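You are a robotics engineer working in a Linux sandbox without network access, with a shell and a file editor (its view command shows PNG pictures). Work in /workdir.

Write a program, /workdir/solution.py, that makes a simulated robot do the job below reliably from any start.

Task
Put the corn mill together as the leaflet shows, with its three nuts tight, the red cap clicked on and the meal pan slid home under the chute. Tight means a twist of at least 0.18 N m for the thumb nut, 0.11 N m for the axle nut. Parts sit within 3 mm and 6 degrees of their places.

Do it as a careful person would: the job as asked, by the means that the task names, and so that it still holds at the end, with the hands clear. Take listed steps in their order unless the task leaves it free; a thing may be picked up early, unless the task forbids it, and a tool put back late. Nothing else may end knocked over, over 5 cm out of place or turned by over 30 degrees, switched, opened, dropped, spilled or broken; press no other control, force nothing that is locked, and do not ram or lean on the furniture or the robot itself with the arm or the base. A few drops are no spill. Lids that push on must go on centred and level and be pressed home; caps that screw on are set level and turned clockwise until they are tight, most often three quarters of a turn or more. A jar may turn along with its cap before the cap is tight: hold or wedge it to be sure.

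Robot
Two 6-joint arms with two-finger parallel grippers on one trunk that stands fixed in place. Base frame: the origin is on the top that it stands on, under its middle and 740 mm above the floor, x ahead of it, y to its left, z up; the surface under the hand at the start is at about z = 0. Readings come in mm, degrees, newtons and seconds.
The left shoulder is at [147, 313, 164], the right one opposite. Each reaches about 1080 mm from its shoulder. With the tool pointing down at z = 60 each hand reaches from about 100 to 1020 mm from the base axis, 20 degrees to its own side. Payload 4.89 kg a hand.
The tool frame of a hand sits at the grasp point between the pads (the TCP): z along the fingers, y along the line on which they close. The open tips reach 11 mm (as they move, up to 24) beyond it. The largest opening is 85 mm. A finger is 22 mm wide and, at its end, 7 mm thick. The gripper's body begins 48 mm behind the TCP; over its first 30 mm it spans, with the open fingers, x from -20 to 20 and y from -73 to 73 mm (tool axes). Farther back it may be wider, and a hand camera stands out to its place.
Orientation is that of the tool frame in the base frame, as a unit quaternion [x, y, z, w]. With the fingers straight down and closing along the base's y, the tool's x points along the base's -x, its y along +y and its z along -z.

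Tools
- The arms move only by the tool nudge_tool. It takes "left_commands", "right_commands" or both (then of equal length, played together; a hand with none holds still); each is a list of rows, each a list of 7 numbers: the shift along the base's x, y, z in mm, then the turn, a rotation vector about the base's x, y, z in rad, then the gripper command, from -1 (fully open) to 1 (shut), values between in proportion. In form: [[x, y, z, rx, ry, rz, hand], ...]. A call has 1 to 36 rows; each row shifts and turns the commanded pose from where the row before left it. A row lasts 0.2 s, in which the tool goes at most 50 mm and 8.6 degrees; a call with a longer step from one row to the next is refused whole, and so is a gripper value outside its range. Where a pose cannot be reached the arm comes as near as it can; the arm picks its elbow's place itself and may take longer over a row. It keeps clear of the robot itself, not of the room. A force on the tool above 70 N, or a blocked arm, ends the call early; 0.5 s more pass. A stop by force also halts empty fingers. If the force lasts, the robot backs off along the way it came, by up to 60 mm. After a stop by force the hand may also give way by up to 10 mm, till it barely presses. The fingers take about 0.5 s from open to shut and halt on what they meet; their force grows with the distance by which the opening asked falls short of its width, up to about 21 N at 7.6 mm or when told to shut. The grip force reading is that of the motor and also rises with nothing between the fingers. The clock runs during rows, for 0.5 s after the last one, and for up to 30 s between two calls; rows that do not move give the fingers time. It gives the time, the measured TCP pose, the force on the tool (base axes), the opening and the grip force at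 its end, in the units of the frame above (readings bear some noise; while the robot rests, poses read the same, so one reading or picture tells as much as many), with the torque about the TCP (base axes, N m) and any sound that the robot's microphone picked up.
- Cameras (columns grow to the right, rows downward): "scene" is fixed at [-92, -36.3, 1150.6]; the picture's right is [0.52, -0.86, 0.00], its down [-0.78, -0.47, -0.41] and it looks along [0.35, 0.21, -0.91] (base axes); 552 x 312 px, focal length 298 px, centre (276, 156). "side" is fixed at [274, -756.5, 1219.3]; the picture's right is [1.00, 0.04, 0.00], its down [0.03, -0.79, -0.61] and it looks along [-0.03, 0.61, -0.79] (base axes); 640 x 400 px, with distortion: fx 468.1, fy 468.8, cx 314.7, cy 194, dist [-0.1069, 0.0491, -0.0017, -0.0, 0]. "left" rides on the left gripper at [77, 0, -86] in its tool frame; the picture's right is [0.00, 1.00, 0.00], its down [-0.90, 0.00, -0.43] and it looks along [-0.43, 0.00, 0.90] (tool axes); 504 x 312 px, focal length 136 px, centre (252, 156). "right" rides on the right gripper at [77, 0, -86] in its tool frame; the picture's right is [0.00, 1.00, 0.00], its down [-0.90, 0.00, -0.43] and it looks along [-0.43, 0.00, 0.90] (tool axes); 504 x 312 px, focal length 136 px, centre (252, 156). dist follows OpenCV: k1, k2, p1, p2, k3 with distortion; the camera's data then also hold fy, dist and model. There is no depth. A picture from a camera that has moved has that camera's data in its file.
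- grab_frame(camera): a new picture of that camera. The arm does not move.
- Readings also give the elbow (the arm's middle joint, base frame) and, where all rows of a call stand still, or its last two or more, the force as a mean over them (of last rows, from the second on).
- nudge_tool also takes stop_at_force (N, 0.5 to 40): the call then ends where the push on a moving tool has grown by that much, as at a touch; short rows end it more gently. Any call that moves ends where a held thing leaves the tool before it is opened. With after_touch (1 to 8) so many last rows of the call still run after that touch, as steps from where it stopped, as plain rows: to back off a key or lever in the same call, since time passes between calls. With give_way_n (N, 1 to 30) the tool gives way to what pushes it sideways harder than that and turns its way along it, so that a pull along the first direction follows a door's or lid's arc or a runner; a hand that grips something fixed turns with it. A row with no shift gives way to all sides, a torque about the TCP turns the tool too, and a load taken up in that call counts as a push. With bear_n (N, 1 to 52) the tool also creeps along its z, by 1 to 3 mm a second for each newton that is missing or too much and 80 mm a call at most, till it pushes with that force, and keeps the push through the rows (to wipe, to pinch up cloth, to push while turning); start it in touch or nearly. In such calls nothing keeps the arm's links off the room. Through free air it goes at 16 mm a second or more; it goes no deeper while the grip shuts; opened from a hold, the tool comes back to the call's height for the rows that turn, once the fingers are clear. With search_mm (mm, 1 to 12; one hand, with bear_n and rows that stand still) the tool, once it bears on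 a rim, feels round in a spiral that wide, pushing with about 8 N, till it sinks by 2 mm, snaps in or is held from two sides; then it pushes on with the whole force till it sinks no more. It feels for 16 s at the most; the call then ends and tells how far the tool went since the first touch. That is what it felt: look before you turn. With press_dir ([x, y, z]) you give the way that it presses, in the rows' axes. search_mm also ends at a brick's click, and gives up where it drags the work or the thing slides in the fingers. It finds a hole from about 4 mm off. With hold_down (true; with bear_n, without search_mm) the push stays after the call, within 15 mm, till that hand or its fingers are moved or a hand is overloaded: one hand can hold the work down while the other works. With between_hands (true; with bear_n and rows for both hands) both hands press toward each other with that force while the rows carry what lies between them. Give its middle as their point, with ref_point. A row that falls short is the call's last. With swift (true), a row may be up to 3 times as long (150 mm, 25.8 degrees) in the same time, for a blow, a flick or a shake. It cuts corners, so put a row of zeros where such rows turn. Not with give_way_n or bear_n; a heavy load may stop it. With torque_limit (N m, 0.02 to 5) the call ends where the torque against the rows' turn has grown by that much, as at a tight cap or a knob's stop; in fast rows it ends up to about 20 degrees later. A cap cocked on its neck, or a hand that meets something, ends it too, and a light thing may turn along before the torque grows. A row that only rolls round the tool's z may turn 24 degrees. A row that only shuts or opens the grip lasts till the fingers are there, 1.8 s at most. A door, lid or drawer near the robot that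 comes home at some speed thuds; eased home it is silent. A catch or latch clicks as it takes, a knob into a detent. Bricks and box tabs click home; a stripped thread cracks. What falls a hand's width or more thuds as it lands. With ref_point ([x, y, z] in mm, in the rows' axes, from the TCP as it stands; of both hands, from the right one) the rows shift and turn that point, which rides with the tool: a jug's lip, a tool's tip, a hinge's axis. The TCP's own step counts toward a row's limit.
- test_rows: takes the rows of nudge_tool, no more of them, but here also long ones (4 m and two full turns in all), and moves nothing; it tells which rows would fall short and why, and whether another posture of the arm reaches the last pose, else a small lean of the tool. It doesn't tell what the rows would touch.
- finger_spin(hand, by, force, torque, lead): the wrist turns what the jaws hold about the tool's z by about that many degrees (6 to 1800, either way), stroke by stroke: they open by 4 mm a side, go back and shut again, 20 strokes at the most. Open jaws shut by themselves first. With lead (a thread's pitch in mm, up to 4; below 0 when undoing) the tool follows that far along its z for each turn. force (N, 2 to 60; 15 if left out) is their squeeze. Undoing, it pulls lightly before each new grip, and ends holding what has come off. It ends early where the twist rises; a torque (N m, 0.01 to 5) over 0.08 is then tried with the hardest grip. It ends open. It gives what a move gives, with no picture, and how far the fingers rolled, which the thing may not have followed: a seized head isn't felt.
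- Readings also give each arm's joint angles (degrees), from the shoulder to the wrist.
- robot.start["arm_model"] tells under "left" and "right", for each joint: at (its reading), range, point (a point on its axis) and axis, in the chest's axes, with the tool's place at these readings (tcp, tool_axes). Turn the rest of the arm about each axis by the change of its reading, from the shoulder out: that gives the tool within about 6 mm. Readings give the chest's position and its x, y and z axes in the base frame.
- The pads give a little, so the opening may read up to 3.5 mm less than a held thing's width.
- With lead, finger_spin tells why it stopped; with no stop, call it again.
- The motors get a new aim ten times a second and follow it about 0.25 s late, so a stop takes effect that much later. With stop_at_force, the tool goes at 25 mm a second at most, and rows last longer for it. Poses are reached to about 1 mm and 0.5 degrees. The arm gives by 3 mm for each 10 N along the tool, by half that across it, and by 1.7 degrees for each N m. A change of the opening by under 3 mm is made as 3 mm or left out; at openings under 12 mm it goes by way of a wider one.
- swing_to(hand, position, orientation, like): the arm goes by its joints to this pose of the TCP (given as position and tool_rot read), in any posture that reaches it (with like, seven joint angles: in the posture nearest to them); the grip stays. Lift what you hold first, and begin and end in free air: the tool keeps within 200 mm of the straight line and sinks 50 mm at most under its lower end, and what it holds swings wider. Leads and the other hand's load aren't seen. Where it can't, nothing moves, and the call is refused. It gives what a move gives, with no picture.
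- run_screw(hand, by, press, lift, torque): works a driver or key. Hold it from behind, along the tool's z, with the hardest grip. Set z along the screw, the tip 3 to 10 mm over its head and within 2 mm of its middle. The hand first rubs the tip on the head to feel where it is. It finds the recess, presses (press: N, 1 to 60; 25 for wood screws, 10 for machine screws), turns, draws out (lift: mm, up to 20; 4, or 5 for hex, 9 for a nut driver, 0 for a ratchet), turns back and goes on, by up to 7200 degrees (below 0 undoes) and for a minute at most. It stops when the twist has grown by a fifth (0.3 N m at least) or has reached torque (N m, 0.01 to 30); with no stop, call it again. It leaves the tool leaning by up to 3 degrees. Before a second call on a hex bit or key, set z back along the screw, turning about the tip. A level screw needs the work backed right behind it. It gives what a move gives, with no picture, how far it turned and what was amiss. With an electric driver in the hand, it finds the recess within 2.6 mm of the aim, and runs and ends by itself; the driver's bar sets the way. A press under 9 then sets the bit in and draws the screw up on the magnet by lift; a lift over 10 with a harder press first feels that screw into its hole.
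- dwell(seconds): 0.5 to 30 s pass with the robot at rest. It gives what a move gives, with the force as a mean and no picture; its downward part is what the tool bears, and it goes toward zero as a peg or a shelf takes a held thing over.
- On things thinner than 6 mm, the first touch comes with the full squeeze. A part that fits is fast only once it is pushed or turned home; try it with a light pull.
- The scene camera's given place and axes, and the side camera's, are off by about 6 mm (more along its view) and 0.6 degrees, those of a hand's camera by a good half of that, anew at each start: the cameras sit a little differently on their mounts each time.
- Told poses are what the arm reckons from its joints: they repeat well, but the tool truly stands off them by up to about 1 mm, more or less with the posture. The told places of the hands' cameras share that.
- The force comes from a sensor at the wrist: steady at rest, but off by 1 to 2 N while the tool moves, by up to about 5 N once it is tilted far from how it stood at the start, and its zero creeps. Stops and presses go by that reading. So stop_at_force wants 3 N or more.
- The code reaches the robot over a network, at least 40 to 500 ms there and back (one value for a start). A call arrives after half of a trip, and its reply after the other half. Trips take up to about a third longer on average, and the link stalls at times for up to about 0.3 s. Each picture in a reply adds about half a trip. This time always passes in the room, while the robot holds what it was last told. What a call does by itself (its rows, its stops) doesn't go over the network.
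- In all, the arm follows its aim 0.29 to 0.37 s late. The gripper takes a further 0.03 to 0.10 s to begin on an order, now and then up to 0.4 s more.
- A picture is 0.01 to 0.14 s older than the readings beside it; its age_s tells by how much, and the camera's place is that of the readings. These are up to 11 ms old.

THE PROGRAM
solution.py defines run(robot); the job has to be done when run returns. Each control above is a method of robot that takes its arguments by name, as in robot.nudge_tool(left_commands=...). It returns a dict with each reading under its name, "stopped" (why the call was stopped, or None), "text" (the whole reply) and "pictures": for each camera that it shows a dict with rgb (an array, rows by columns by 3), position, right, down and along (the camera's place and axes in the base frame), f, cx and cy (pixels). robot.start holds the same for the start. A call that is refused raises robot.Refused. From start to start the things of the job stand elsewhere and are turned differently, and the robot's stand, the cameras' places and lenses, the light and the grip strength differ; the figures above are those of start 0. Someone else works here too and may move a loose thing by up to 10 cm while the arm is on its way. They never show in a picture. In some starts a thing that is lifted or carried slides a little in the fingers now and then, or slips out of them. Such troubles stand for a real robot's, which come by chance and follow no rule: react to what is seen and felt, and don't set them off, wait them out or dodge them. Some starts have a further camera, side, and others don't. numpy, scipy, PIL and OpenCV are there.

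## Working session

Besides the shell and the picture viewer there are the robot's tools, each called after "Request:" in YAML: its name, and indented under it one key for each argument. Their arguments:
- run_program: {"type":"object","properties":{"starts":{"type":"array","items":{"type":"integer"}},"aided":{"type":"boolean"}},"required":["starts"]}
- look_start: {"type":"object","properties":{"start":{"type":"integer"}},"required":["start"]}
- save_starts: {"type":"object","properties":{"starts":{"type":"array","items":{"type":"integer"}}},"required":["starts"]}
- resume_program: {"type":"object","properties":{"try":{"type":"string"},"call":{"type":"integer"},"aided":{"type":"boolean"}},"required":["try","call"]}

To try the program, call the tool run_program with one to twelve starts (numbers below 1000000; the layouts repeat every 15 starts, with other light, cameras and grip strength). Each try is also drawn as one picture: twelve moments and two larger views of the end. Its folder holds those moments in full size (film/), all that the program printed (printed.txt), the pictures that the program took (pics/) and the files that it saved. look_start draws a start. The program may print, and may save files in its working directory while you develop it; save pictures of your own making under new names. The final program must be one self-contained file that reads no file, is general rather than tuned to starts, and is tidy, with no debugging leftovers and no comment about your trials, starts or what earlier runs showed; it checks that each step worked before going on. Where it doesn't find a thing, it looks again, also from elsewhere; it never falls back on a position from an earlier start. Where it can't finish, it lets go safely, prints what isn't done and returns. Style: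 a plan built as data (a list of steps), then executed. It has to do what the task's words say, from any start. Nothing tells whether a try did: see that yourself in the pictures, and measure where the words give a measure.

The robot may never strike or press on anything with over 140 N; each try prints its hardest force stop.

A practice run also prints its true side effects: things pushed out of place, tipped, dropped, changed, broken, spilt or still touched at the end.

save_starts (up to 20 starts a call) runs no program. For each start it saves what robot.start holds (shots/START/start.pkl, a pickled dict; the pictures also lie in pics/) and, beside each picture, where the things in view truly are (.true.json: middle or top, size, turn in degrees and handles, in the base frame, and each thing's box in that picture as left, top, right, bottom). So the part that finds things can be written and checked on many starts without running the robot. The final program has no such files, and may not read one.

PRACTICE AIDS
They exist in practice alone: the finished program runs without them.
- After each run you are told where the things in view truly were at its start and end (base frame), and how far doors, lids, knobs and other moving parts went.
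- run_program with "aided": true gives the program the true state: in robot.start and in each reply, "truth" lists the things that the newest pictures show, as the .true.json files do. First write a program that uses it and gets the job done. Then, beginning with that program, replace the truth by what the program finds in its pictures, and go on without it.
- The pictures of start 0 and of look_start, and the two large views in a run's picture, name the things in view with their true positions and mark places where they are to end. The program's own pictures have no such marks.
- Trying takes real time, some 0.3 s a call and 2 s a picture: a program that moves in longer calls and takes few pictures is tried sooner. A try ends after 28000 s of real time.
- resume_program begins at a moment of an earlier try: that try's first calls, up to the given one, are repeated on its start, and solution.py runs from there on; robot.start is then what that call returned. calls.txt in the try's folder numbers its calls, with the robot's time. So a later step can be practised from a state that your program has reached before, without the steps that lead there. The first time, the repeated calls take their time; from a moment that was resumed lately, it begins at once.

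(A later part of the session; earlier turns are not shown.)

Request:
run_program:
  starts: [69,66,72,67,64,61,60,62,84,63,70,71]
  aided: true

```text
start 69: the program ran to its end; ended at 331 s after 151 calls; force stops 0; side effects: none; picture: runs/027_start69/film.png
truly, at the start (base frame, mm): thrust ring middle [421.0, -90.0, 4.0], turned 55.0 degrees; square drive sleeve middle [477.0, -177.0, 50.0], turned -157.0 degrees; cone burr middle [156.0, 338.0, 12.0], turned -103.0 degrees; feed worm middle [185.0, 55.0, 19.0], turned -164.0 degrees; burr ring middle [331.0, 202.0, 6.0], turned -84.0 degrees; corn hopper middle [390.0, -370.0, 28.0], turned -93.0 degrees; stud spacer middle [139.0, -100.0, 4.0], turned -15.0 degrees; stud spacer middle [228.0, -560.0, 4.0], turned -15.0 degrees; spacing collar middle [444.0, 79.0, 8.0], turned 56.0 degrees; mill crank middle [497.0, 269.0, 29.0], turned -68.0 degrees; crank grip middle [229.0, -375.0, 20.0], turned -12.0 degrees; meal pan middle [491.0, -290.0, 16.0], turned -4.0 degrees; thumb nut middle [415.0, -22.0, 8.0], turned -135.0 degrees; thumb nut middle [192.0, -215.0, 8.0], turned 139.0 degrees; grip cap middle [163.0, -396.0, 7.0], turned 115.0 degrees; axle nut middle [288.0, -324.0, 10.0], turned 43.0 degrees
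truly, at the end (base frame, mm): thrust ring middle [310.0, -70.0, 67.0], turned 66.0 degrees; square drive sleeve middle [467.0, -87.0, 12.0], turned 13.0 degrees; cone burr middle [156.0, 338.0, 12.0], turned -103.0 degrees; feed worm middle [185.0, 55.0, 19.0], turned -164.0 degrees; burr ring middle [331.0, 202.0, 6.0], turned -84.0 degrees; corn hopper middle [390.0, -370.0, 28.0], turned -93.0 degrees; stud spacer middle [139.0, -100.0, 4.0], turned -15.0 degrees; stud spacer middle [228.0, -560.0, 4.0], turned -15.0 degrees; spacing collar middle [444.0, 79.0, 8.0], turned 56.0 degrees; mill crank middle [497.0, 269.0, 29.0], turned -68.0 degrees; crank grip middle [229.0, -375.0, 20.0], turned -12.0 degrees; meal pan middle [237.0, -69.0, 26.0], turned -90.0 degrees; thumb nut middle [415.0, -22.0, 8.0], turned -135.0 degrees; thumb nut middle [192.0, -215.0, 8.0], turned 139.0 degrees; grip cap middle [163.0, -396.0, 7.0], turned 115.0 degrees; axle nut middle [288.0, -324.0, 10.0], turned 43.0 degrees

start 66: the program ran to its end; ended at 1082 s after 546 calls; force stops 0; side effects: none; picture: runs/027_start66/film.png
truly, at the start (base frame, mm): thrust ring middle [415.0, 114.0, 4.0], turned -153.0 degrees; square drive sleeve middle [437.0, 223.0, 50.0], turned -107.0 degrees; cone burr middle [89.0, 181.0, 12.0], turned 97.0 degrees; feed worm middle [149.0, 290.0, 19.0], turned -174.0 degrees; burr ring middle [325.0, 327.0, 6.0], turned -86.0 degrees; corn hopper middle [387.0, -380.0, 28.0], turned 92.0 degrees; stud spacer middle [29.0, -176.0, 4.0], turned -3.0 degrees; stud spacer middle [466.0, -39.0, 4.0], turned 138.0 degrees; spacing collar middle [469.0, 136.0, 8.0], turned -106.0 degrees; mill crank middle [535.0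, 330.0, 29.0], turned 60.0 degrees; crank grip middle [280.0, -261.0, 20.0], turned 42.0 degrees; meal pan middle [177.0, -498.0, 16.0], turned 49.0 degrees; thumb nut middle [60.0, -299.0, 8.0], turned -138.0 degrees; thumb nut middle [372.0, -199.0, 8.0], turned -67.0 degrees; grip cap middle [470.0, -157.0, 7.0], turned 164.0 degrees; axle nut middle [260.0, -139.0, 10.0], turned 82.0 degrees
truly, at the end (base frame, mm): thrust ring middle [310.0, -20.0, 67.0], turned -121.0 degrees; square drive sleeve middle [310.0, -20.0, 121.0], turned 180.0 degrees; cone burr middle [310.0, -21.0, 86.0], turned 90.0 degrees; feed worm middle [310.0, -21.0, 117.0], turned 180.0 degrees; burr ring middle [311.0, -19.0, 86.0], turned 90.0 degrees; corn hopper middle [310.0, -20.0, 120.0], turned -90.0 degrees; stud spacer middle [310.0, -107.0, 101.0], turned 14.0 degrees; stud spacer middle [310.0, 68.0, 101.0], turned 153.0 degrees; spacing collar middle [309.0, -20.0, 144.0], turned -90.0 degrees; mill crank middle [326.0, -21.0, 181.0], turned 0.0 degrees; crank grip middle [410.0, -21.0, 181.0], turned 58.0 degrees; meal pan middle [237.0, -20.0, 26.0], turned -90.0 degrees; thumb nut middle [310.0, -108.0, 112.0], turned -79.0 degrees; thumb nut middle [310.0, 68.0, 112.0], turned -133.0 degrees; grip cap middle [409.0, -21.0, 209.0], turned 163.0 degrees; axle nut middle [310.0, -20.0, 183.0], turned 98.0 degrees

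start 72: the program ran to its end; ended at 438 s after 192 calls; force stops 0; side effects: none; picture: runs/027_start72/film.png
truly, at the start (base frame, mm): thrust ring middle [349.0, 78.0, 4.0], turned -129.0 degrees; square drive sleeve middle [123.0, -162.0, 50.0], turned -2.0 degrees; cone burr middle [274.0, 73.0, 12.0], turned 80.0 degrees; feed worm middle [417.0, 201.0, 19.0], turned 54.0 degrees; burr ring middle [81.0, 221.0, 6.0], turned -78.0 degrees; corn hopper middle [390.0, -454.0, 28.0], turned -141.0 degrees; stud spacer middle [468.0, -134.0, 4.0], turned 135.0 degrees; stud spacer middle [382.0, -297.0, 4.0], turned -62.0 degrees; spacing collar middle [420.0, -19.0, 8.0], turned -120.0 degrees; mill crank middle [378.0, 307.0, 29.0], turned 3.0 degrees; crank grip middle [143.0, -586.0, 20.0], turned 18.0 degrees; meal pan middle [186.0, -441.0, 16.0], turned 72.0 degrees; thumb nut middle [448.0, -210.0, 8.0], turned -5.0 degrees; thumb nut middle [172.0, 0.0, 8.0], turned -9.0 degrees; grip cap middle [227.0, -346.0, 7.0], turned 115.0 degrees; axle nut middle [418.0, 71.0, 10.0], turned -153.0 degrees
truly, at the end (base frame, mm): thrust ring middle [310.0, -120.0, 67.0], turned -144.0 degrees; square drive sleeve middle [194.0, -202.0, 13.0], turned -127.0 degrees; cone burr middle [274.0, 73.0, 12.0], turned 80.0 degrees; feed worm middle [417.0, 201.0, 19.0], turned 54.0 degrees; burr ring middle [81.0, 221.0, 6.0], turned -78.0 degrees; corn hopper middle [390.0, -454.0, 28.0], turned -141.0 degrees; stud spacer middle [468.0, -134.0, 4.0], turned 135.0 degrees; stud spacer middle [382.0, -297.0, 4.0], turned -62.0 degrees; spacing collar middle [420.0, -19.0, 8.0], turned -120.0 degrees; mill crank middle [378.0, 307.0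, 29.0], turned 3.0 degrees; crank grip middle [143.0, -586.0, 20.0], turned 18.0 degrees; meal pan middle [237.0, -120.0, 26.0], turned -90.0 degrees; thumb nut middle [448.0, -210.0, 8.0], turned -5.0 degrees; thumb nut middle [172.0, 0.0, 8.0], turned -9.0 degrees; grip cap middle [227.0, -346.0, 7.0], turned 115.0 degrees; axle nut middle [418.0, 71.0, 10.0], turned -153.0 degrees

start 67: the program ran to its end; ended at 1078 s after 556 calls; force stops 0; side effects: none; picture: runs/027_start67/film.png
truly, at the start (base frame, mm): thrust ring middle [313.0, 11.0, 4.0], turned 72.0 degrees; square drive sleeve middle [202.0, -264.0, 50.0], turned -13.0 degrees; cone burr middle [101.0, 235.0, 12.0], turned 109.0 degrees; feed worm middle [225.0, 204.0, 19.0], turned 47.0 degrees; burr ring middle [334.0, 192.0, 6.0], turned -89.0 degrees; corn hopper middle [407.0, -373.0, 28.0], turned 157.0 degrees; stud spacer middle [308.0, -243.0, 4.0], turned 39.0 degrees; stud spacer middle [487.0, -108.0, 4.0], turned 122.0 degrees; spacing collar middle [202.0, 78.0, 8.0], turned -164.0 degrees; mill crank middle [482.0, 229.0, 29.0], turned -106.0 degrees; crank grip middle [442.0, -24.0, 20.0], turned 178.0 degrees; meal pan middle [322.0, -514.0, 16.0], turned -8.0 degrees; thumb nut middle [176.0, -328.0, 8.0], turned -41.0 degrees; thumb nut middle [170.0, -400.0, 8.0], turned -102.0 degrees; grip cap middle [400.0, -124.0, 7.0], turned -21.0 degrees; axle nut middle [133.0, -9.0, 10.0], turned -101.0 degrees
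truly, at the end (base frame, mm): thrust ring middle [310.0, -120.0, 67.0], turned 62.0 degrees; square drive sleeve middle [309.0, -120.0, 121.0], turned -1.0 degrees; cone burr middle [310.0, -120.0, 86.0], turned 89.0 degrees; feed worm middle [309.0, -120.0, 117.0], turned -1.0 degrees; burr ring middle [310.0, -120.0, 86.0], turned -90.0 degrees; corn hopper middle [310.0, -121.0, 120.0], turned -90.0 degrees; stud spacer middle [311.0, -208.0, 101.0], turned 10.0 degrees; stud spacer middle [311.0, -32.0, 101.0], turned 136.0 degrees; spacing collar middle [309.0, -120.0, 144.0], turned 179.0 degrees; mill crank middle [326.0, -121.0, 181.0], turned -1.0 degrees; crank grip middle [409.0, -122.0, 181.0], turned 163.0 degrees; meal pan middle [237.0, -119.0, 26.0], turned 90.0 degrees; thumb nut middle [310.0, -32.0, 112.0], turned -84.0 degrees; thumb nut middle [310.0, -208.0, 112.0], turned -57.0 degrees; grip cap middle [409.0, -122.0, 209.0], turned -51.0 degrees; axle nut middle [310.0, -120.0, 183.0], turned -82.0 degrees

start 64: the program ran to its end; ended at 1276 s after 610 calls; force stops 0; side effects: none; picture: runs/027_start64/film.png
truly, at the start (base frame, mm): thrust ring middle [480.0, 17.0, 4.0], turned -143.0 degrees; square drive sleeve middle [381.0, 364.0, 50.0], turned 155.0 degrees; cone burr middle [96.0, 250.0, 12.0], turned 165.0 degrees; feed worm middle [381.0, 208.0, 19.0], turned -122.0 degrees; burr ring middle [172.0, 547.0, 6.0], turned -174.0 degrees; corn hopper middle [442.0, -308.0, 28.0], turned -109.0 degrees; stud spacer middle [280.0, 233.0, 4.0], turned -26.0 degrees; stud spacer middle [415.0, -89.0, 4.0], turned 42.0 degrees; spacing collar middle [326.0, 305.0, 8.0], turned -73.0 degrees;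 mill crank middle [502.0, 408.0, 29.0], turned 38.0 degrees; crank grip middle [252.0, -121.0, 20.0], turned 177.0 degrees; meal pan middle [331.0, -90.0, 16.0], turned -133.0 degrees; thumb nut middle [453.0, 253.0, 8.0], turned -52.0 degrees; thumb nut middle [145.0, -338.0, 8.0], turned 39.0 degrees; grip cap middle [460.0, -47.0, 7.0], turned -19.0 degrees; axle nut middle [421.0, 22.0, 10.0], turned 108.0 degrees
truly, at the end (base frame, mm): thrust ring middle [310.0, 80.0, 67.0], turned -130.0 degrees; square drive sleeve middle [310.0, 80.0, 121.0], turned 90.0 degrees; cone burr middle [310.0, 80.0, 86.0], turned -180.0 degrees; feed worm middle [310.0, 79.0, 117.0], turned -90.0 degrees; burr ring middle [310.0, 81.0, 86.0], turned -90.0 degrees; corn hopper middle [309.0, 79.0, 120.0], turned -90.0 degrees; stud spacer middle [310.0, 168.0, 101.0], turned -12.0 degrees; stud spacer middle [310.0, -8.0, 101.0], turned 55.0 degrees; spacing collar middle [310.0, 80.0, 144.0], turned -90.0 degrees; mill crank middle [326.0, 80.0, 181.0], turned 0.0 degrees; crank grip middle [409.0, 80.0, 182.0], turned -152.0 degrees; meal pan middle [237.0, 80.0, 26.0], turned -90.0 degrees; thumb nut middle [310.0, 168.0, 112.0], turned 173.0 degrees; thumb nut middle [310.0, -8.0, 112.0], turned 67.0 degrees; grip cap middle [410.0, 79.0, 209.0], turned -4.0 degrees; axle nut middle [310.0, 80.0, 183.0], turned 123.0 degrees

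start 61: the program ran to its end; ended at 1130 s after 544 calls; force stops 0; side effects: none; picture: runs/027_start61/film.png
truly, at the start (base frame, mm): thrust ring middle [348.0, -9.0, 4.0], turned 115.0 degrees; square drive sleeve middle [460.0, -26.0, 50.0], turned 17.0 degrees; cone burr middle [593.0, 155.0, 12.0], turned 94.0 degrees; feed worm middle [159.0, 337.0, 19.0], turned -38.0 degrees; burr ring middle [303.0, 145.0, 6.0], turned 103.0 degrees; corn hopper middle [331.0, -397.0, 28.0], turned -95.0 degrees; stud spacer middle [444.0, -382.0, 4.0], turned 139.0 degrees; stud spacer middle [434.0, -286.0, 4.0], turned 150.0 degrees; spacing collar middle [94.0, -14.0, 8.0], turned -170.0 degrees; mill crank middle [522.0, 163.0, 29.0], turned -88.0 degrees; crank grip middle [381.0, -249.0, 20.0], turned 77.0 degrees; meal pan middle [183.0, -311.0, 16.0], turned -82.0 degrees; thumb nut middle [130.0, -224.0, 8.0], turned 133.0 degrees; thumb nut middle [108.0, -109.0, 8.0], turned 125.0 degrees; grip cap middle [251.0, -224.0, 7.0], turned -15.0 degrees; axle nut middle [442.0, -168.0, 10.0], turned 111.0 degrees
truly, at the end (base frame, mm): thrust ring middle [310.0, -120.0, 67.0], turned 98.0 degrees; square drive sleeve middle [310.0, -120.0, 121.0], turned 0.0 degrees; cone burr middle [310.0, -120.0, 86.0], turned 89.0 degrees; feed worm middle [310.0, -120.0, 117.0], turned -91.0 degrees; burr ring middle [311.0, -120.0, 86.0], turned 90.0 degrees; corn hopper middle [311.0, -121.0, 120.0], turned 90.0 degrees; stud spacer middle [311.0, -208.0, 101.0], turned -175.0 degrees; stud spacer middle [310.0, -32.0, 101.0], turned 134.0 degrees; spacing collar middle [310.0, -120.0, 144.0], turned 180.0 degrees; mill crank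 middle [327.0, -120.0, 181.0], turned 0.0 degrees; crank grip middle [410.0, -120.0, 182.0], turned 93.0 degrees; meal pan middle [237.0, -120.0, 26.0], turned 90.0 degrees; thumb nut middle [310.0, -208.0, 112.0], turned 164.0 degrees; thumb nut middle [310.0, -32.0, 112.0], turned 32.0 degrees; grip cap middle [410.0, -121.0, 209.0], turned 0.0 degrees; axle nut middle [310.0, -120.0, 183.0], turned 80.0 degrees

start 60: the program ran to its end; ended at 1208 s after 587 calls; force stops 0; side effects: none; picture: runs/027_start60/film.png
truly, at the start (base frame, mm): thrust ring middle [404.0, 208.0, 4.0], turned 159.0 degrees; square drive sleeve middle [405.0, 29.0, 50.0], turned -20.0 degrees; cone burr middle [42.0, 580.0, 12.0], turned -32.0 degrees; feed worm middle [92.0, 226.0, 19.0], turned -26.0 degrees; burr ring middle [253.0, 459.0, 6.0], turned -106.0 degrees; corn hopper middle [494.0, -139.0, 28.0], turned -166.0 degrees; stud spacer middle [99.0, 91.0, 4.0], turned -108.0 degrees; stud spacer middle [183.0, 0.0, 4.0], turned 69.0 degrees; spacing collar middle [191.0, 292.0, 8.0], turned -46.0 degrees; mill crank middle [442.0, 479.0, 29.0], turned 18.0 degrees; crank grip middle [78.0, -215.0, 20.0], turned -32.0 degrees; meal pan middle [280.0, -275.0, 16.0], turned 132.0 degrees; thumb nut middle [264.0, 299.0, 8.0], turned -78.0 degrees; thumb nut middle [169.0, -255.0, 8.0], turned -39.0 degrees; grip cap middle [270.0, 2.0, 7.0], turned 57.0 degrees; axle nut middle [367.0, 115.0, 10.0], turned 155.0 degrees
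truly, at the end (base frame, mm): thrust ring middle [260.0, 130.0, 67.0], turned 153.0 degrees; square drive sleeve middle [260.0, 130.0, 121.0], turned 10.0 degrees; feed worm middle [259.0, 129.0, 117.0], turned 10.0 degrees; burr ring middle [260.0, 130.0, 86.0], turned -90.0 degrees; corn hopper middle [260.0, 130.0, 120.0], turned -91.0 degrees; stud spacer middle [260.0, 218.0, 101.0], turned -124.0 degrees; stud spacer middle [260.0, 42.0, 101.0], turned 84.0 degrees; spacing collar middle [259.0, 130.0, 144.0], turned -80.0 degrees; mill crank middle [276.0, 133.0, 181.0], turned 10.0 degrees; crank grip middle [357.0, 148.0, 181.0], turned 24.0 degrees; meal pan middle [187.0, 130.0, 26.0], turned 90.0 degrees; thumb nut middle [260.0, 218.0, 112.0], turned -156.0 degrees; thumb nut middle [260.0, 42.0, 112.0], turned -8.0 degrees; grip cap middle [358.0, 148.0, 209.0], turned 64.0 degrees; axle nut middle [260.0, 130.0, 183.0], turned 125.0 degrees; succulent middle [620.0, -630.0, 53.0], turned -90.0 degrees

start 62: the program ran to its end; ended at 1172 s after 617 calls; force stops 0; side effects: none; picture: runs/027_start62/film.png
truly, at the start (base frame, mm): thrust ring middle [79.0, 92.0, 4.0], turned 160.0 degrees; square drive sleeve middle [584.0, 249.0, 50.0], turned 98.0 degrees; cone burr middle [214.0, 437.0, 12.0], turned 10.0 degrees; feed worm middle [427.0, 98.0, 19.0], turned -50.0 degrees; burr ring middle [290.0, 253.0, 6.0], turned -99.0 degrees; corn hopper middle [502.0, -354.0, 28.0], turned 18.0 degrees; stud spacer middle [470.0, -27.0, 4.0], turned 62.0 degrees; spacing collar middle [62.0, 273.0, 8.0], turned -126.0 degrees; mill crank middle [428.0, 299.0, 29.0], turned -94.0 degrees; crank grip middle [203.0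, -193.0, 20.0], turned 79.0 degrees; meal pan middle [223.0, -367.0, 16.0], turned 138.0 degrees; thumb nut middle [316.0, -142.0, 8.0], turned -72.0 degrees; thumb nut middle [119.0, -261.0, 8.0], turned -157.0 degrees; grip cap middle [322.0, -206.0, 7.0], turned -51.0 degrees; axle nut middle [123.0, -53.0, 10.0], turned 89.0 degrees; leaflet middle [604.0, -13.0, 133.0], turned -90.0 degrees
truly, at the end (base frame, mm): thrust ring middle [310.0, -21.0, 67.0], turned 136.0 degrees; square drive sleeve middle [310.0, -20.0, 121.0], turned -2.0 degrees; cone burr middle [309.0, -19.0, 86.0], turned -3.0 degrees; feed worm middle [309.0, -19.0, 117.0], turned -92.0 degrees; burr ring middle [310.0, -20.0, 86.0], turned -90.0 degrees; corn hopper middle [310.0, -21.0, 119.0], turned 90.0 degrees; spacing collar middle [310.0, -19.0, 144.0], turned 177.0 degrees; mill crank middle [327.0, -20.0, 181.0], turned -2.0 degrees; crank grip middle [409.0, -24.0, 181.0], turned 80.0 degrees; meal pan middle [237.0, -19.0, 26.0], turned -91.0 degrees; thumb nut middle [310.0, -108.0, 112.0], turned -41.0 degrees; thumb nut middle [310.0, 68.0, 112.0], turned 140.0 degrees; axle nut middle [310.0, -20.0, 183.0], turned 75.0 degrees; cactus middle [660.0, 800.0, 81.0], turned -50.0 degrees

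start 84: the program ran to its end; ended at 735 s after 339 calls; force stops 0; side effects: none; picture: runs/027_start84/film.png
truly, at the start (base frame, mm): thrust ring middle [421.0, -90.0, 4.0], turned 55.0 degrees; square drive sleeve middle [477.0, -177.0, 50.0], turned -157.0 degrees; cone burr middle [156.0, 338.0, 12.0], turned -103.0 degrees; feed worm middle [185.0, 55.0, 19.0], turned -164.0 degrees; burr ring middle [331.0, 202.0, 6.0], turned -84.0 degrees; corn hopper middle [390.0, -370.0, 28.0], turned -93.0 degrees; stud spacer middle [139.0, -100.0, 4.0], turned -15.0 degrees; stud spacer middle [228.0, -560.0, 4.0], turned -15.0 degrees; spacing collar middle [444.0, 79.0, 8.0], turned 56.0 degrees; mill crank middle [497.0, 269.0, 29.0], turned -68.0 degrees; crank grip middle [229.0, -375.0, 20.0], turned -12.0 degrees; meal pan middle [491.0, -290.0, 16.0], turned -4.0 degrees; thumb nut middle [415.0, -22.0, 8.0], turned -135.0 degrees; thumb nut middle [192.0, -215.0, 8.0], turned 139.0 degrees; grip cap middle [163.0, -396.0, 7.0], turned 115.0 degrees; axle nut middle [288.0, -324.0, 10.0], turned 43.0 degrees
truly, at the end (base frame, mm): thrust ring middle [421.0, -90.0, 4.0], turned 55.0 degrees; square drive sleeve middle [477.0, -177.0, 50.0], turned -157.0 degrees; cone burr middle [156.0, 338.0, 12.0], turned -103.0 degrees; feed worm middle [185.0, 55.0, 19.0], turned -164.0 degrees; burr ring middle [331.0, 202.0, 6.0], turned -84.0 degrees; corn hopper middle [390.0, -370.0, 28.0], turned -93.0 degrees; stud spacer middle [139.0, -100.0, 4.0], turned -15.0 degrees; stud spacer middle [228.0, -560.0, 4.0], turned -15.0 degrees; spacing collar middle [444.0, 79.0, 8.0], turned 56.0 degrees; mill crank middle [497.0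, 269.0, 29.0], turned -68.0 degrees; crank grip middle [229.0, -375.0, 20.0], turned -12.0 degrees; meal pan middle [494.0, -294.0, 16.0], turned -6.0 degrees; thumb nut middle [415.0, -22.0, 8.0], turned -135.0 degrees; thumb nut middle [192.0, -215.0, 8.0], turned 139.0 degrees; grip cap middle [163.0, -396.0, 7.0], turned 115.0 degrees; axle nut middle [288.0, -324.0, 10.0], turned 43.0 degrees

start 63: the program ran to its end; ended at 56 s after 24 calls; force stops 0; side effects: none; picture: runs/027_start63/film.png
truly, at the start (base frame, mm): thrust ring middle [239.0, 228.0, 4.0], turned -117.0 degrees; square drive sleeve middle [538.0, 159.0, 50.0], turned 65.0 degrees; cone burr middle [127.0, -49.0, 12.0], turned 47.0 degrees; feed worm middle [498.0, 87.0, 19.0], turned 140.0 degrees; burr ring middle [320.0, 94.0, 6.0], turned 22.0 degrees; corn hopper middle [461.0, -480.0, 28.0], turned -15.0 degrees; stud spacer middle [500.0, -158.0, 4.0], turned -71.0 degrees; stud spacer middle [349.0, -238.0, 4.0], turned -167.0 degrees; spacing collar middle [145.0, 214.0, 8.0], turned -160.0 degrees; mill crank middle [397.0, 339.0, 29.0], turned -168.0 degrees; crank grip middle [142.0, -276.0, 20.0], turned 40.0 degrees; meal pan middle [227.0, -521.0, 16.0], turned -111.0 degrees; thumb nut middle [455.0, -264.0, 8.0], turned 172.0 degrees; thumb nut middle [443.0, -120.0, 8.0], turned 85.0 degrees; grip cap middle [322.0, -434.0, 7.0], turned 25.0 degrees; axle nut middle [281.0, -293.0, 10.0], turned 108.0 degrees
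truly, at the end (base frame, mm): thrust ring middle [239.0, 228.0, 4.0], turned -117.0 degrees; square drive sleeve middle [538.0, 159.0, 50.0], turned 65.0 degrees; cone burr middle [127.0, -49.0, 12.0], turned 47.0 degrees; feed worm middle [498.0, 87.0, 19.0], turned 140.0 degrees; burr ring middle [320.0, 94.0, 6.0], turned 22.0 degrees; corn hopper middle [461.0, -480.0, 28.0], turned -15.0 degrees; stud spacer middle [500.0, -158.0, 4.0], turned -71.0 degrees; spacing collar middle [145.0, 214.0, 8.0], turned -160.0 degrees; mill crank middle [397.0, 339.0, 29.0], turned -168.0 degrees; crank grip middle [142.0, -276.0, 20.0], turned 40.0 degrees; meal pan middle [227.0, -521.0, 16.0], turned -111.0 degrees; thumb nut middle [455.0, -264.0, 8.0], turned 172.0 degrees; thumb nut middle [443.0, -120.0, 8.0], turned 85.0 degrees; grip cap middle [322.0, -434.0, 7.0], turned 25.0 degrees; axle nut middle [281.0, -293.0, 10.0], turned 108.0 degrees; cactus middle [660.0, 700.0, 81.0], turned -50.0 degrees

start 70: the program ran to its end; ended at 959 s after 473 calls; force stops 0; side effects: none; picture: runs/027_start70/film.png
truly, at the start (base frame, mm): thrust ring middle [359.0, 154.0, 4.0], turned -168.0 degrees; square drive sleeve middle [336.0, 375.0, 50.0], turned 148.0 degrees; cone burr middle [259.0, 158.0, 12.0], turned -77.0 degrees; feed worm middle [516.0, 357.0, 19.0], turned 141.0 degrees; burr ring middle [59.0, 220.0, 6.0], turned -66.0 degrees; corn hopper middle [406.0, -329.0, 28.0], turned -15.0 degrees; stud spacer middle [430.0, 29.0, 4.0], turned 72.0 degrees; stud spacer middle [315.0, -154.0, 4.0], turned -94.0 degrees; spacing collar middle [128.0, -21.0, 8.0], turned 52.0 degrees; mill crank middle [472.0, 171.0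, 29.0], turned 82.0 degrees; crank grip middle [383.0, -210.0, 20.0], turned 174.0 degrees; meal pan middle [205.0, -237.0, 16.0], turned -91.0 degrees; thumb nut middle [409.0, -91.0, 8.0], turned -136.0 degrees; thumb nut middle [324.0, -447.0, 8.0], turned -152.0 degrees; grip cap middle [209.0, -356.0, 7.0], turned -12.0 degrees; axle nut middle [256.0, -142.0, 10.0], turned -55.0 degrees
truly, at the end (base frame, mm): thrust ring middle [310.0, -20.0, 67.0], turned -118.0 degrees; square drive sleeve middle [310.0, -20.0, 121.0], turned 90.0 degrees; cone burr middle [310.0, -20.0, 86.0], turned -90.0 degrees; feed worm middle [309.0, -19.0, 117.0], turned 90.0 degrees; burr ring middle [310.0, -21.0, 86.0], turned -90.0 degrees; corn hopper middle [309.0, -20.0, 120.0], turned 90.0 degrees; spacing collar middle [309.0, -20.0, 144.0], turned 0.0 degrees; mill crank middle [326.0, -19.0, 181.0], turned 0.0 degrees; crank grip middle [409.0, -19.0, 182.0], turned -173.0 degrees; meal pan middle [237.0, -21.0, 26.0], turned 90.0 degrees; thumb nut middle [310.0, 68.0, 112.0], turned 161.0 degrees; thumb nut middle [310.0, -108.0, 112.0], turned -107.0 degrees; grip cap middle [409.0, -19.0, 209.0], turned 16.0 degrees; axle nut middle [310.0, -20.0, 183.0], turned -41.0 degrees

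start 71: the program ran to its end; ended at 984 s after 519 calls; force stops 0; side effects: none; picture: runs/027_start71/film.png
truly, at the start (base frame, mm): thrust ring middle [120.0, 42.0, 4.0], turned 175.0 degrees; square drive sleeve middle [444.0, 106.0, 50.0], turned -129.0 degrees; cone burr middle [276.0, 108.0, 12.0], turned -166.0 degrees; feed worm middle [309.0, 485.0, 19.0], turned 14.0 degrees; burr ring middle [322.0, 271.0, 6.0], turned -83.0 degrees; corn hopper middle [448.0, -380.0, 28.0], turned 127.0 degrees; stud spacer middle [156.0, -124.0, 4.0], turned -80.0 degrees; stud spacer middle [184.0, 42.0, 4.0], turned -86.0 degrees; spacing collar middle [204.0, 201.0, 8.0], turned -5.0 degrees; mill crank middle [507.0, 351.0, 29.0], turned 84.0 degrees; crank grip middle [78.0, -82.0, 20.0], turned 56.0 degrees; meal pan middle [38.0, -181.0, 16.0], turned -129.0 degrees; thumb nut middle [451.0, 17.0, 8.0], turned -109.0 degrees; thumb nut middle [287.0, -469.0, 8.0], turned 58.0 degrees; grip cap middle [253.0, -169.0, 7.0], turned 52.0 degrees; axle nut middle [389.0, -223.0, 10.0], turned -145.0 degrees
truly, at the end (base frame, mm): thrust ring middle [310.0, -20.0, 67.0], turned 152.0 degrees; square drive sleeve middle [310.0, -21.0, 121.0], turned -180.0 degrees; cone burr middle [310.0, -20.0, 86.0], turned -180.0 degrees; feed worm middle [310.0, -21.0, 117.0], turned -90.0 degrees; burr ring middle [310.0, -21.0, 86.0], turned -90.0 degrees; corn hopper middle [310.0, -21.0, 120.0], turned -90.0 degrees; stud spacer middle [309.0, 68.0, 101.0], turned -93.0 degrees; stud spacer middle [310.0, -107.0, 101.0], turned -161.0 degrees; spacing collar middle [310.0, -20.0, 144.0], turned 1.0 degrees; mill crank middle [327.0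, -20.0, 181.0], turned 0.0 degrees; crank grip middle [410.0, -20.0, 181.0], turned 86.0 degrees; meal pan middle [237.0, -20.0, 26.0], turned -89.0 degrees; thumb nut middle [310.0, 68.0, 112.0], turned -171.0 degrees; thumb nut middle [310.0, -108.0, 112.0], turned 80.0 degrees; grip cap middle [410.0, -20.0, 209.0], turned 69.0 degrees; axle nut middle [310.0, -20.0, 183.0], turned -145.0 degrees
```

```bash
cd /workdir; for s in 63 69 72 84 60 62 66 67 64 61 70 71; do echo "== $s"; grep -h '!!\|CRASH' runs/027_start$s/log.txt | cut -c1-220; done
```

```text
== 63
[52] !! Not done: meal pan, thrust ring, square drive sleeve, cone burr, feed worm, burr ring, corn hopper, stud spacer, stud spacer, thumb nut, thumb nut, spacing collar, mill crank, axle nut, crank grip, grip cap (the 
== 69
[176] !! square drive sleeve: the right arm did not arrive: stopped in row 7 (right hand): the held thing left the tool; the commanded pose is now the measured one
[186] !! square drive sleeve: the square drive sleeve is no longer where it was
[307] !! Not done: square drive sleeve, cone burr, feed worm, burr ring, corn hopper, stud spacer, stud spacer, thumb nut, thumb nut, spacing collar, mill crank, axle nut, crank grip, grip cap (the square drive sleeve wa
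== 72
[264] !! square drive sleeve: the square drive sleeve did not come up with the hand
[277] !! square drive sleeve: the square drive sleeve did not come up with the hand
[283] !! square drive sleeve: the square drive sleeve is no longer where it was
[412] !! Not done: square drive sleeve, cone burr, feed worm, burr ring, corn hopper, stud spacer, stud spacer, thumb nut, thumb nut, spacing collar, mill crank, axle nut, crank grip, grip cap (the square drive sleeve wa
== 84
[221] !! meal pan: the pan does not slide home
[263] !! meal pan: the pan does not slide home
[317] !! meal pan: the pan does not slide home
[381] !! meal pan: the pan does not slide home
[435] !! meal pan: the pan does not slide home
[489] !! meal pan: the pan does not slide home
[553] !! meal pan: the pan does not slide home
[608] !! meal pan: the pan does not slide home
[650] !! meal pan: the meal pan has slid down the fingers
[701] !! meal pan: the pan does not slide home
[701] !! Not done: meal pan, thrust ring, square drive sleeve, cone burr, feed worm, burr ring, corn hopper, stud spacer, stud spacer, thumb nut, thumb nut, spacing collar, mill crank, axle nut, crank grip, grip cap (the
== 60
[117] !! meal pan: the meal pan was not gripped
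[128] !! meal pan: the meal pan has been moved
[159] !! meal pan: the pan does not stand between its rails
== 62
[180] !! meal pan: the pan does not stand between its rails
[940] !! mill crank: the left arm did not arrive: stopped in row 7 (left hand): the held thing left the tool; the commanded pose is now the measured one
[950] !! mill crank: the mill crank has been moved
== 66
[215] !! thrust ring: that is a thumb nut
[710] !! thumb nut: the thumb nut did not come up with the hand
== 67
== 64
== 61
== 70
== 71
[210] !! cone burr: the fingers met something over the cone burr
[223] !! cone burr: the cone burr has been moved
[567] !! thumb nut: something is in the way of the thumb nut
```

```bash
cd /workdir && for s in 63 69 72; do echo "== $s"; cat runs/027_start$s/log.txt | cut -c1-220; done; ls runs/027_start63
```

```text
== 63
[52] !! Not done: meal pan, thrust ring, square drive sleeve, cone burr, feed worm, burr ring, corn hopper, stud spacer, stud spacer, thumb nut, thumb nut, spacing collar, mill crank, axle nut, crank grip, grip cap (the 
[56] END
== 69
[87] prepared {'left': array([310.43, -70.54,   0.  ]), 'right': array([309.61, -68.96,  -0.29])} 16 [('grip cap', np.float64(0.38))]
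[113] PICK meal pan [ 491. -289.] right lean 0 worth 6.7 park 45 call 51
[120]   lifted w 56.1 held [-17.98   0.    33.11] true-est [ 0.3 -0.   1.9] yaw -0.6 tilt 0/0.1
[126]   measured [ 0.6  -0.06 -0.2 ] match 0.62 true-est [-0.9 -0.4  1.2] yaw -0.9 tilt 0/0.7
[131]   sink to 8.5 stop foot [-107.5    0.3   11.6] F [-0.2 -0.6  1.2] true-est [ 0.9 -0.4 -1.6] yaw 0.1 tilt 0/0.4 
[139] DONE meal pan (array([-72.6,  -0. ,  10. ]), -90.0, 0) call 68
[144] PICK thrust ring [421. -90.] right lean 0 worth 12.9 park 45 call 71
[150]   lifted w 28.1 held [ 0.04  0.   26.69] true-est [-0.8 -0.7 -0.4] yaw 0.0 tilt 0/0.0
[153]   measured [-0.49 -0.08 -0.04] match 0.67 true-est [ 0.  -0.8 -0.6] yaw 0.0 tilt 0/0.3
[160]   sink to 119.5 free foot [  0.3  -0.  119.5] F [0.4 0.1 0. ] true-est [ 0.1 -0.   0.5] yaw 0.0 tilt 0/0.3 
[163] DONE thrust ring (array([ 0.4, -1. , 63. ]), 66.0, 0) call 85
[168] PICK square drive sleeve [ 477. -176.] right lean 0 worth 14.4 park 45 call 88
[174]   lifted w 15.8 held [ -0.03   0.   100.15] true-est [-0.5 -0.4  0.3] yaw 0.4 tilt 0/0.3
[174]     SOUND heard: thud ['heard']
[176] !! square drive sleeve: the right arm did not arrive: stopped in row 7 (right hand): the held thing left the tool; the commanded pose is now the measured one
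[186] PICK square drive sleeve [312. -77.] right lean 10 worth 6.5 park 45 call 100
[186] !! square drive sleeve: the square drive sleeve is no longer where it was
[307] !! Not done: square drive sleeve, cone burr, feed worm, burr ring, corn hopper, stud spacer, stud spacer, thumb nut, thumb nut, spacing collar, mill crank, axle nut, crank grip, grip cap (the square drive sleeve wa
[331] END
== 72
[129] prepared {'left': array([ 309.56, -120.47,   -0.14]), 'right': array([ 310.12, -119.77,   -0.28])} 16 []
[171] PICK meal pan [ 186. -441.] right lean 24 worth 12.8 park 10 call 66
[179]   lifted w 56.0 held [ 7.65  0.   36.86] true-est [ 5.6 -0.6 10.2] yaw -0.2 tilt 18/0.1
[195] PICK meal pan [ 310. -360.] right lean 0 worth 14.1 park 10 call 82
[203]   lifted w 56.0 held [-17.89   0.    31.51] true-est [-0.5  0.1  0.7] yaw 0.8 tilt 0/0.5
[208]   measured [-0.23  0.36 -0.29] match 0.50 true-est [-0.   0.   0.8] yaw -0.3 tilt 0/0.4
[213]   sink to 8.5 stop foot [-108.5   -0.7   11.1] F [-0.2  0.9 -0.7] true-est [ 0.4  0.5 -1.1] yaw 0.2 tilt 0/0.3 
[222] DONE meal pan (array([-73.1,  -0.2,  10. ]), -90.0, 0) call 99
[226] PICK thrust ring [349.  78.] right lean 0 worth 12.6 park 10 call 102
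[233]   lifted w 26.2 held [ 0.19  0.   26.32] true-est [ 0.6  0.1 -0.4] yaw 0.0 tilt 0/0.0
[236]   measured [0.13 0.12 0.01] match 0.59 true-est [ 0.4 -0.3 -0.6] yaw 0.0 tilt 0/0.2
[243]   sink to 119.5 stop foot [  0.2   0.5 171.9] F [ 0.2  0.2 -0.7] true-est [-0.3  0.3  1.1] yaw 0.0 tilt 1/0.3 
[250]   stay {'bear_n': 8, 'search_mm': 4} moved [  0.3  -1.  -60.7] z 137.5 F [ 1.2  0.5 -0.7] stopped in row 3 (right hand): it sank and bears again, or is held fro true-est [-0.6  0.2  0.8] yaw 0.0 tilt 1/0.4 
[250]   sink to 119.5 free foot [  0.5  -0.4 111.2] F [ 1.2  0.5 -0.7] true-est [-0.6  0.2  0.8] yaw 0.0 tilt 1/0.4 
[253] DONE thrust ring (array([-0.1, -0.2, 63. ]), -144.0, 0) call 119
[257] PICK square drive sleeve [ 122. -162.] right lean 0 worth 14.3 park 10 call 122
[264] !! square drive sleeve: the square drive sleeve did not come up with the hand
[270] PICK square drive sleeve [ 123. -162.] right lean 0 worth 14.4 park 10 call 132
[277] !! square drive sleeve: the square drive sleeve did not come up with the hand
[283] PICK square drive sleeve [ 122. -162.] right lean 0 worth 14.4 park 10 call 142
[283] !! square drive sleeve: the square drive sleeve is no longer where it was
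[412] !! Not done: square drive sleeve, cone burr, feed worm, burr ring, corn hopper, stud spacer, stud spacer, thumb nut, thumb nut, spacing collar, mill crank, axle nut, crank grip, grip cap (the square drive sleeve wa
[438] END
calls.txt
film
film.png
log.txt
pics
printed.txt
solution.py
v000.pkl
v001.pkl
v002.pkl
v003.pkl
v004.pkl
v005.pkl
v006.pkl
v007.pkl
v008.pkl
v009.pkl
v010.pkl
v011.pkl
v012.pkl
```

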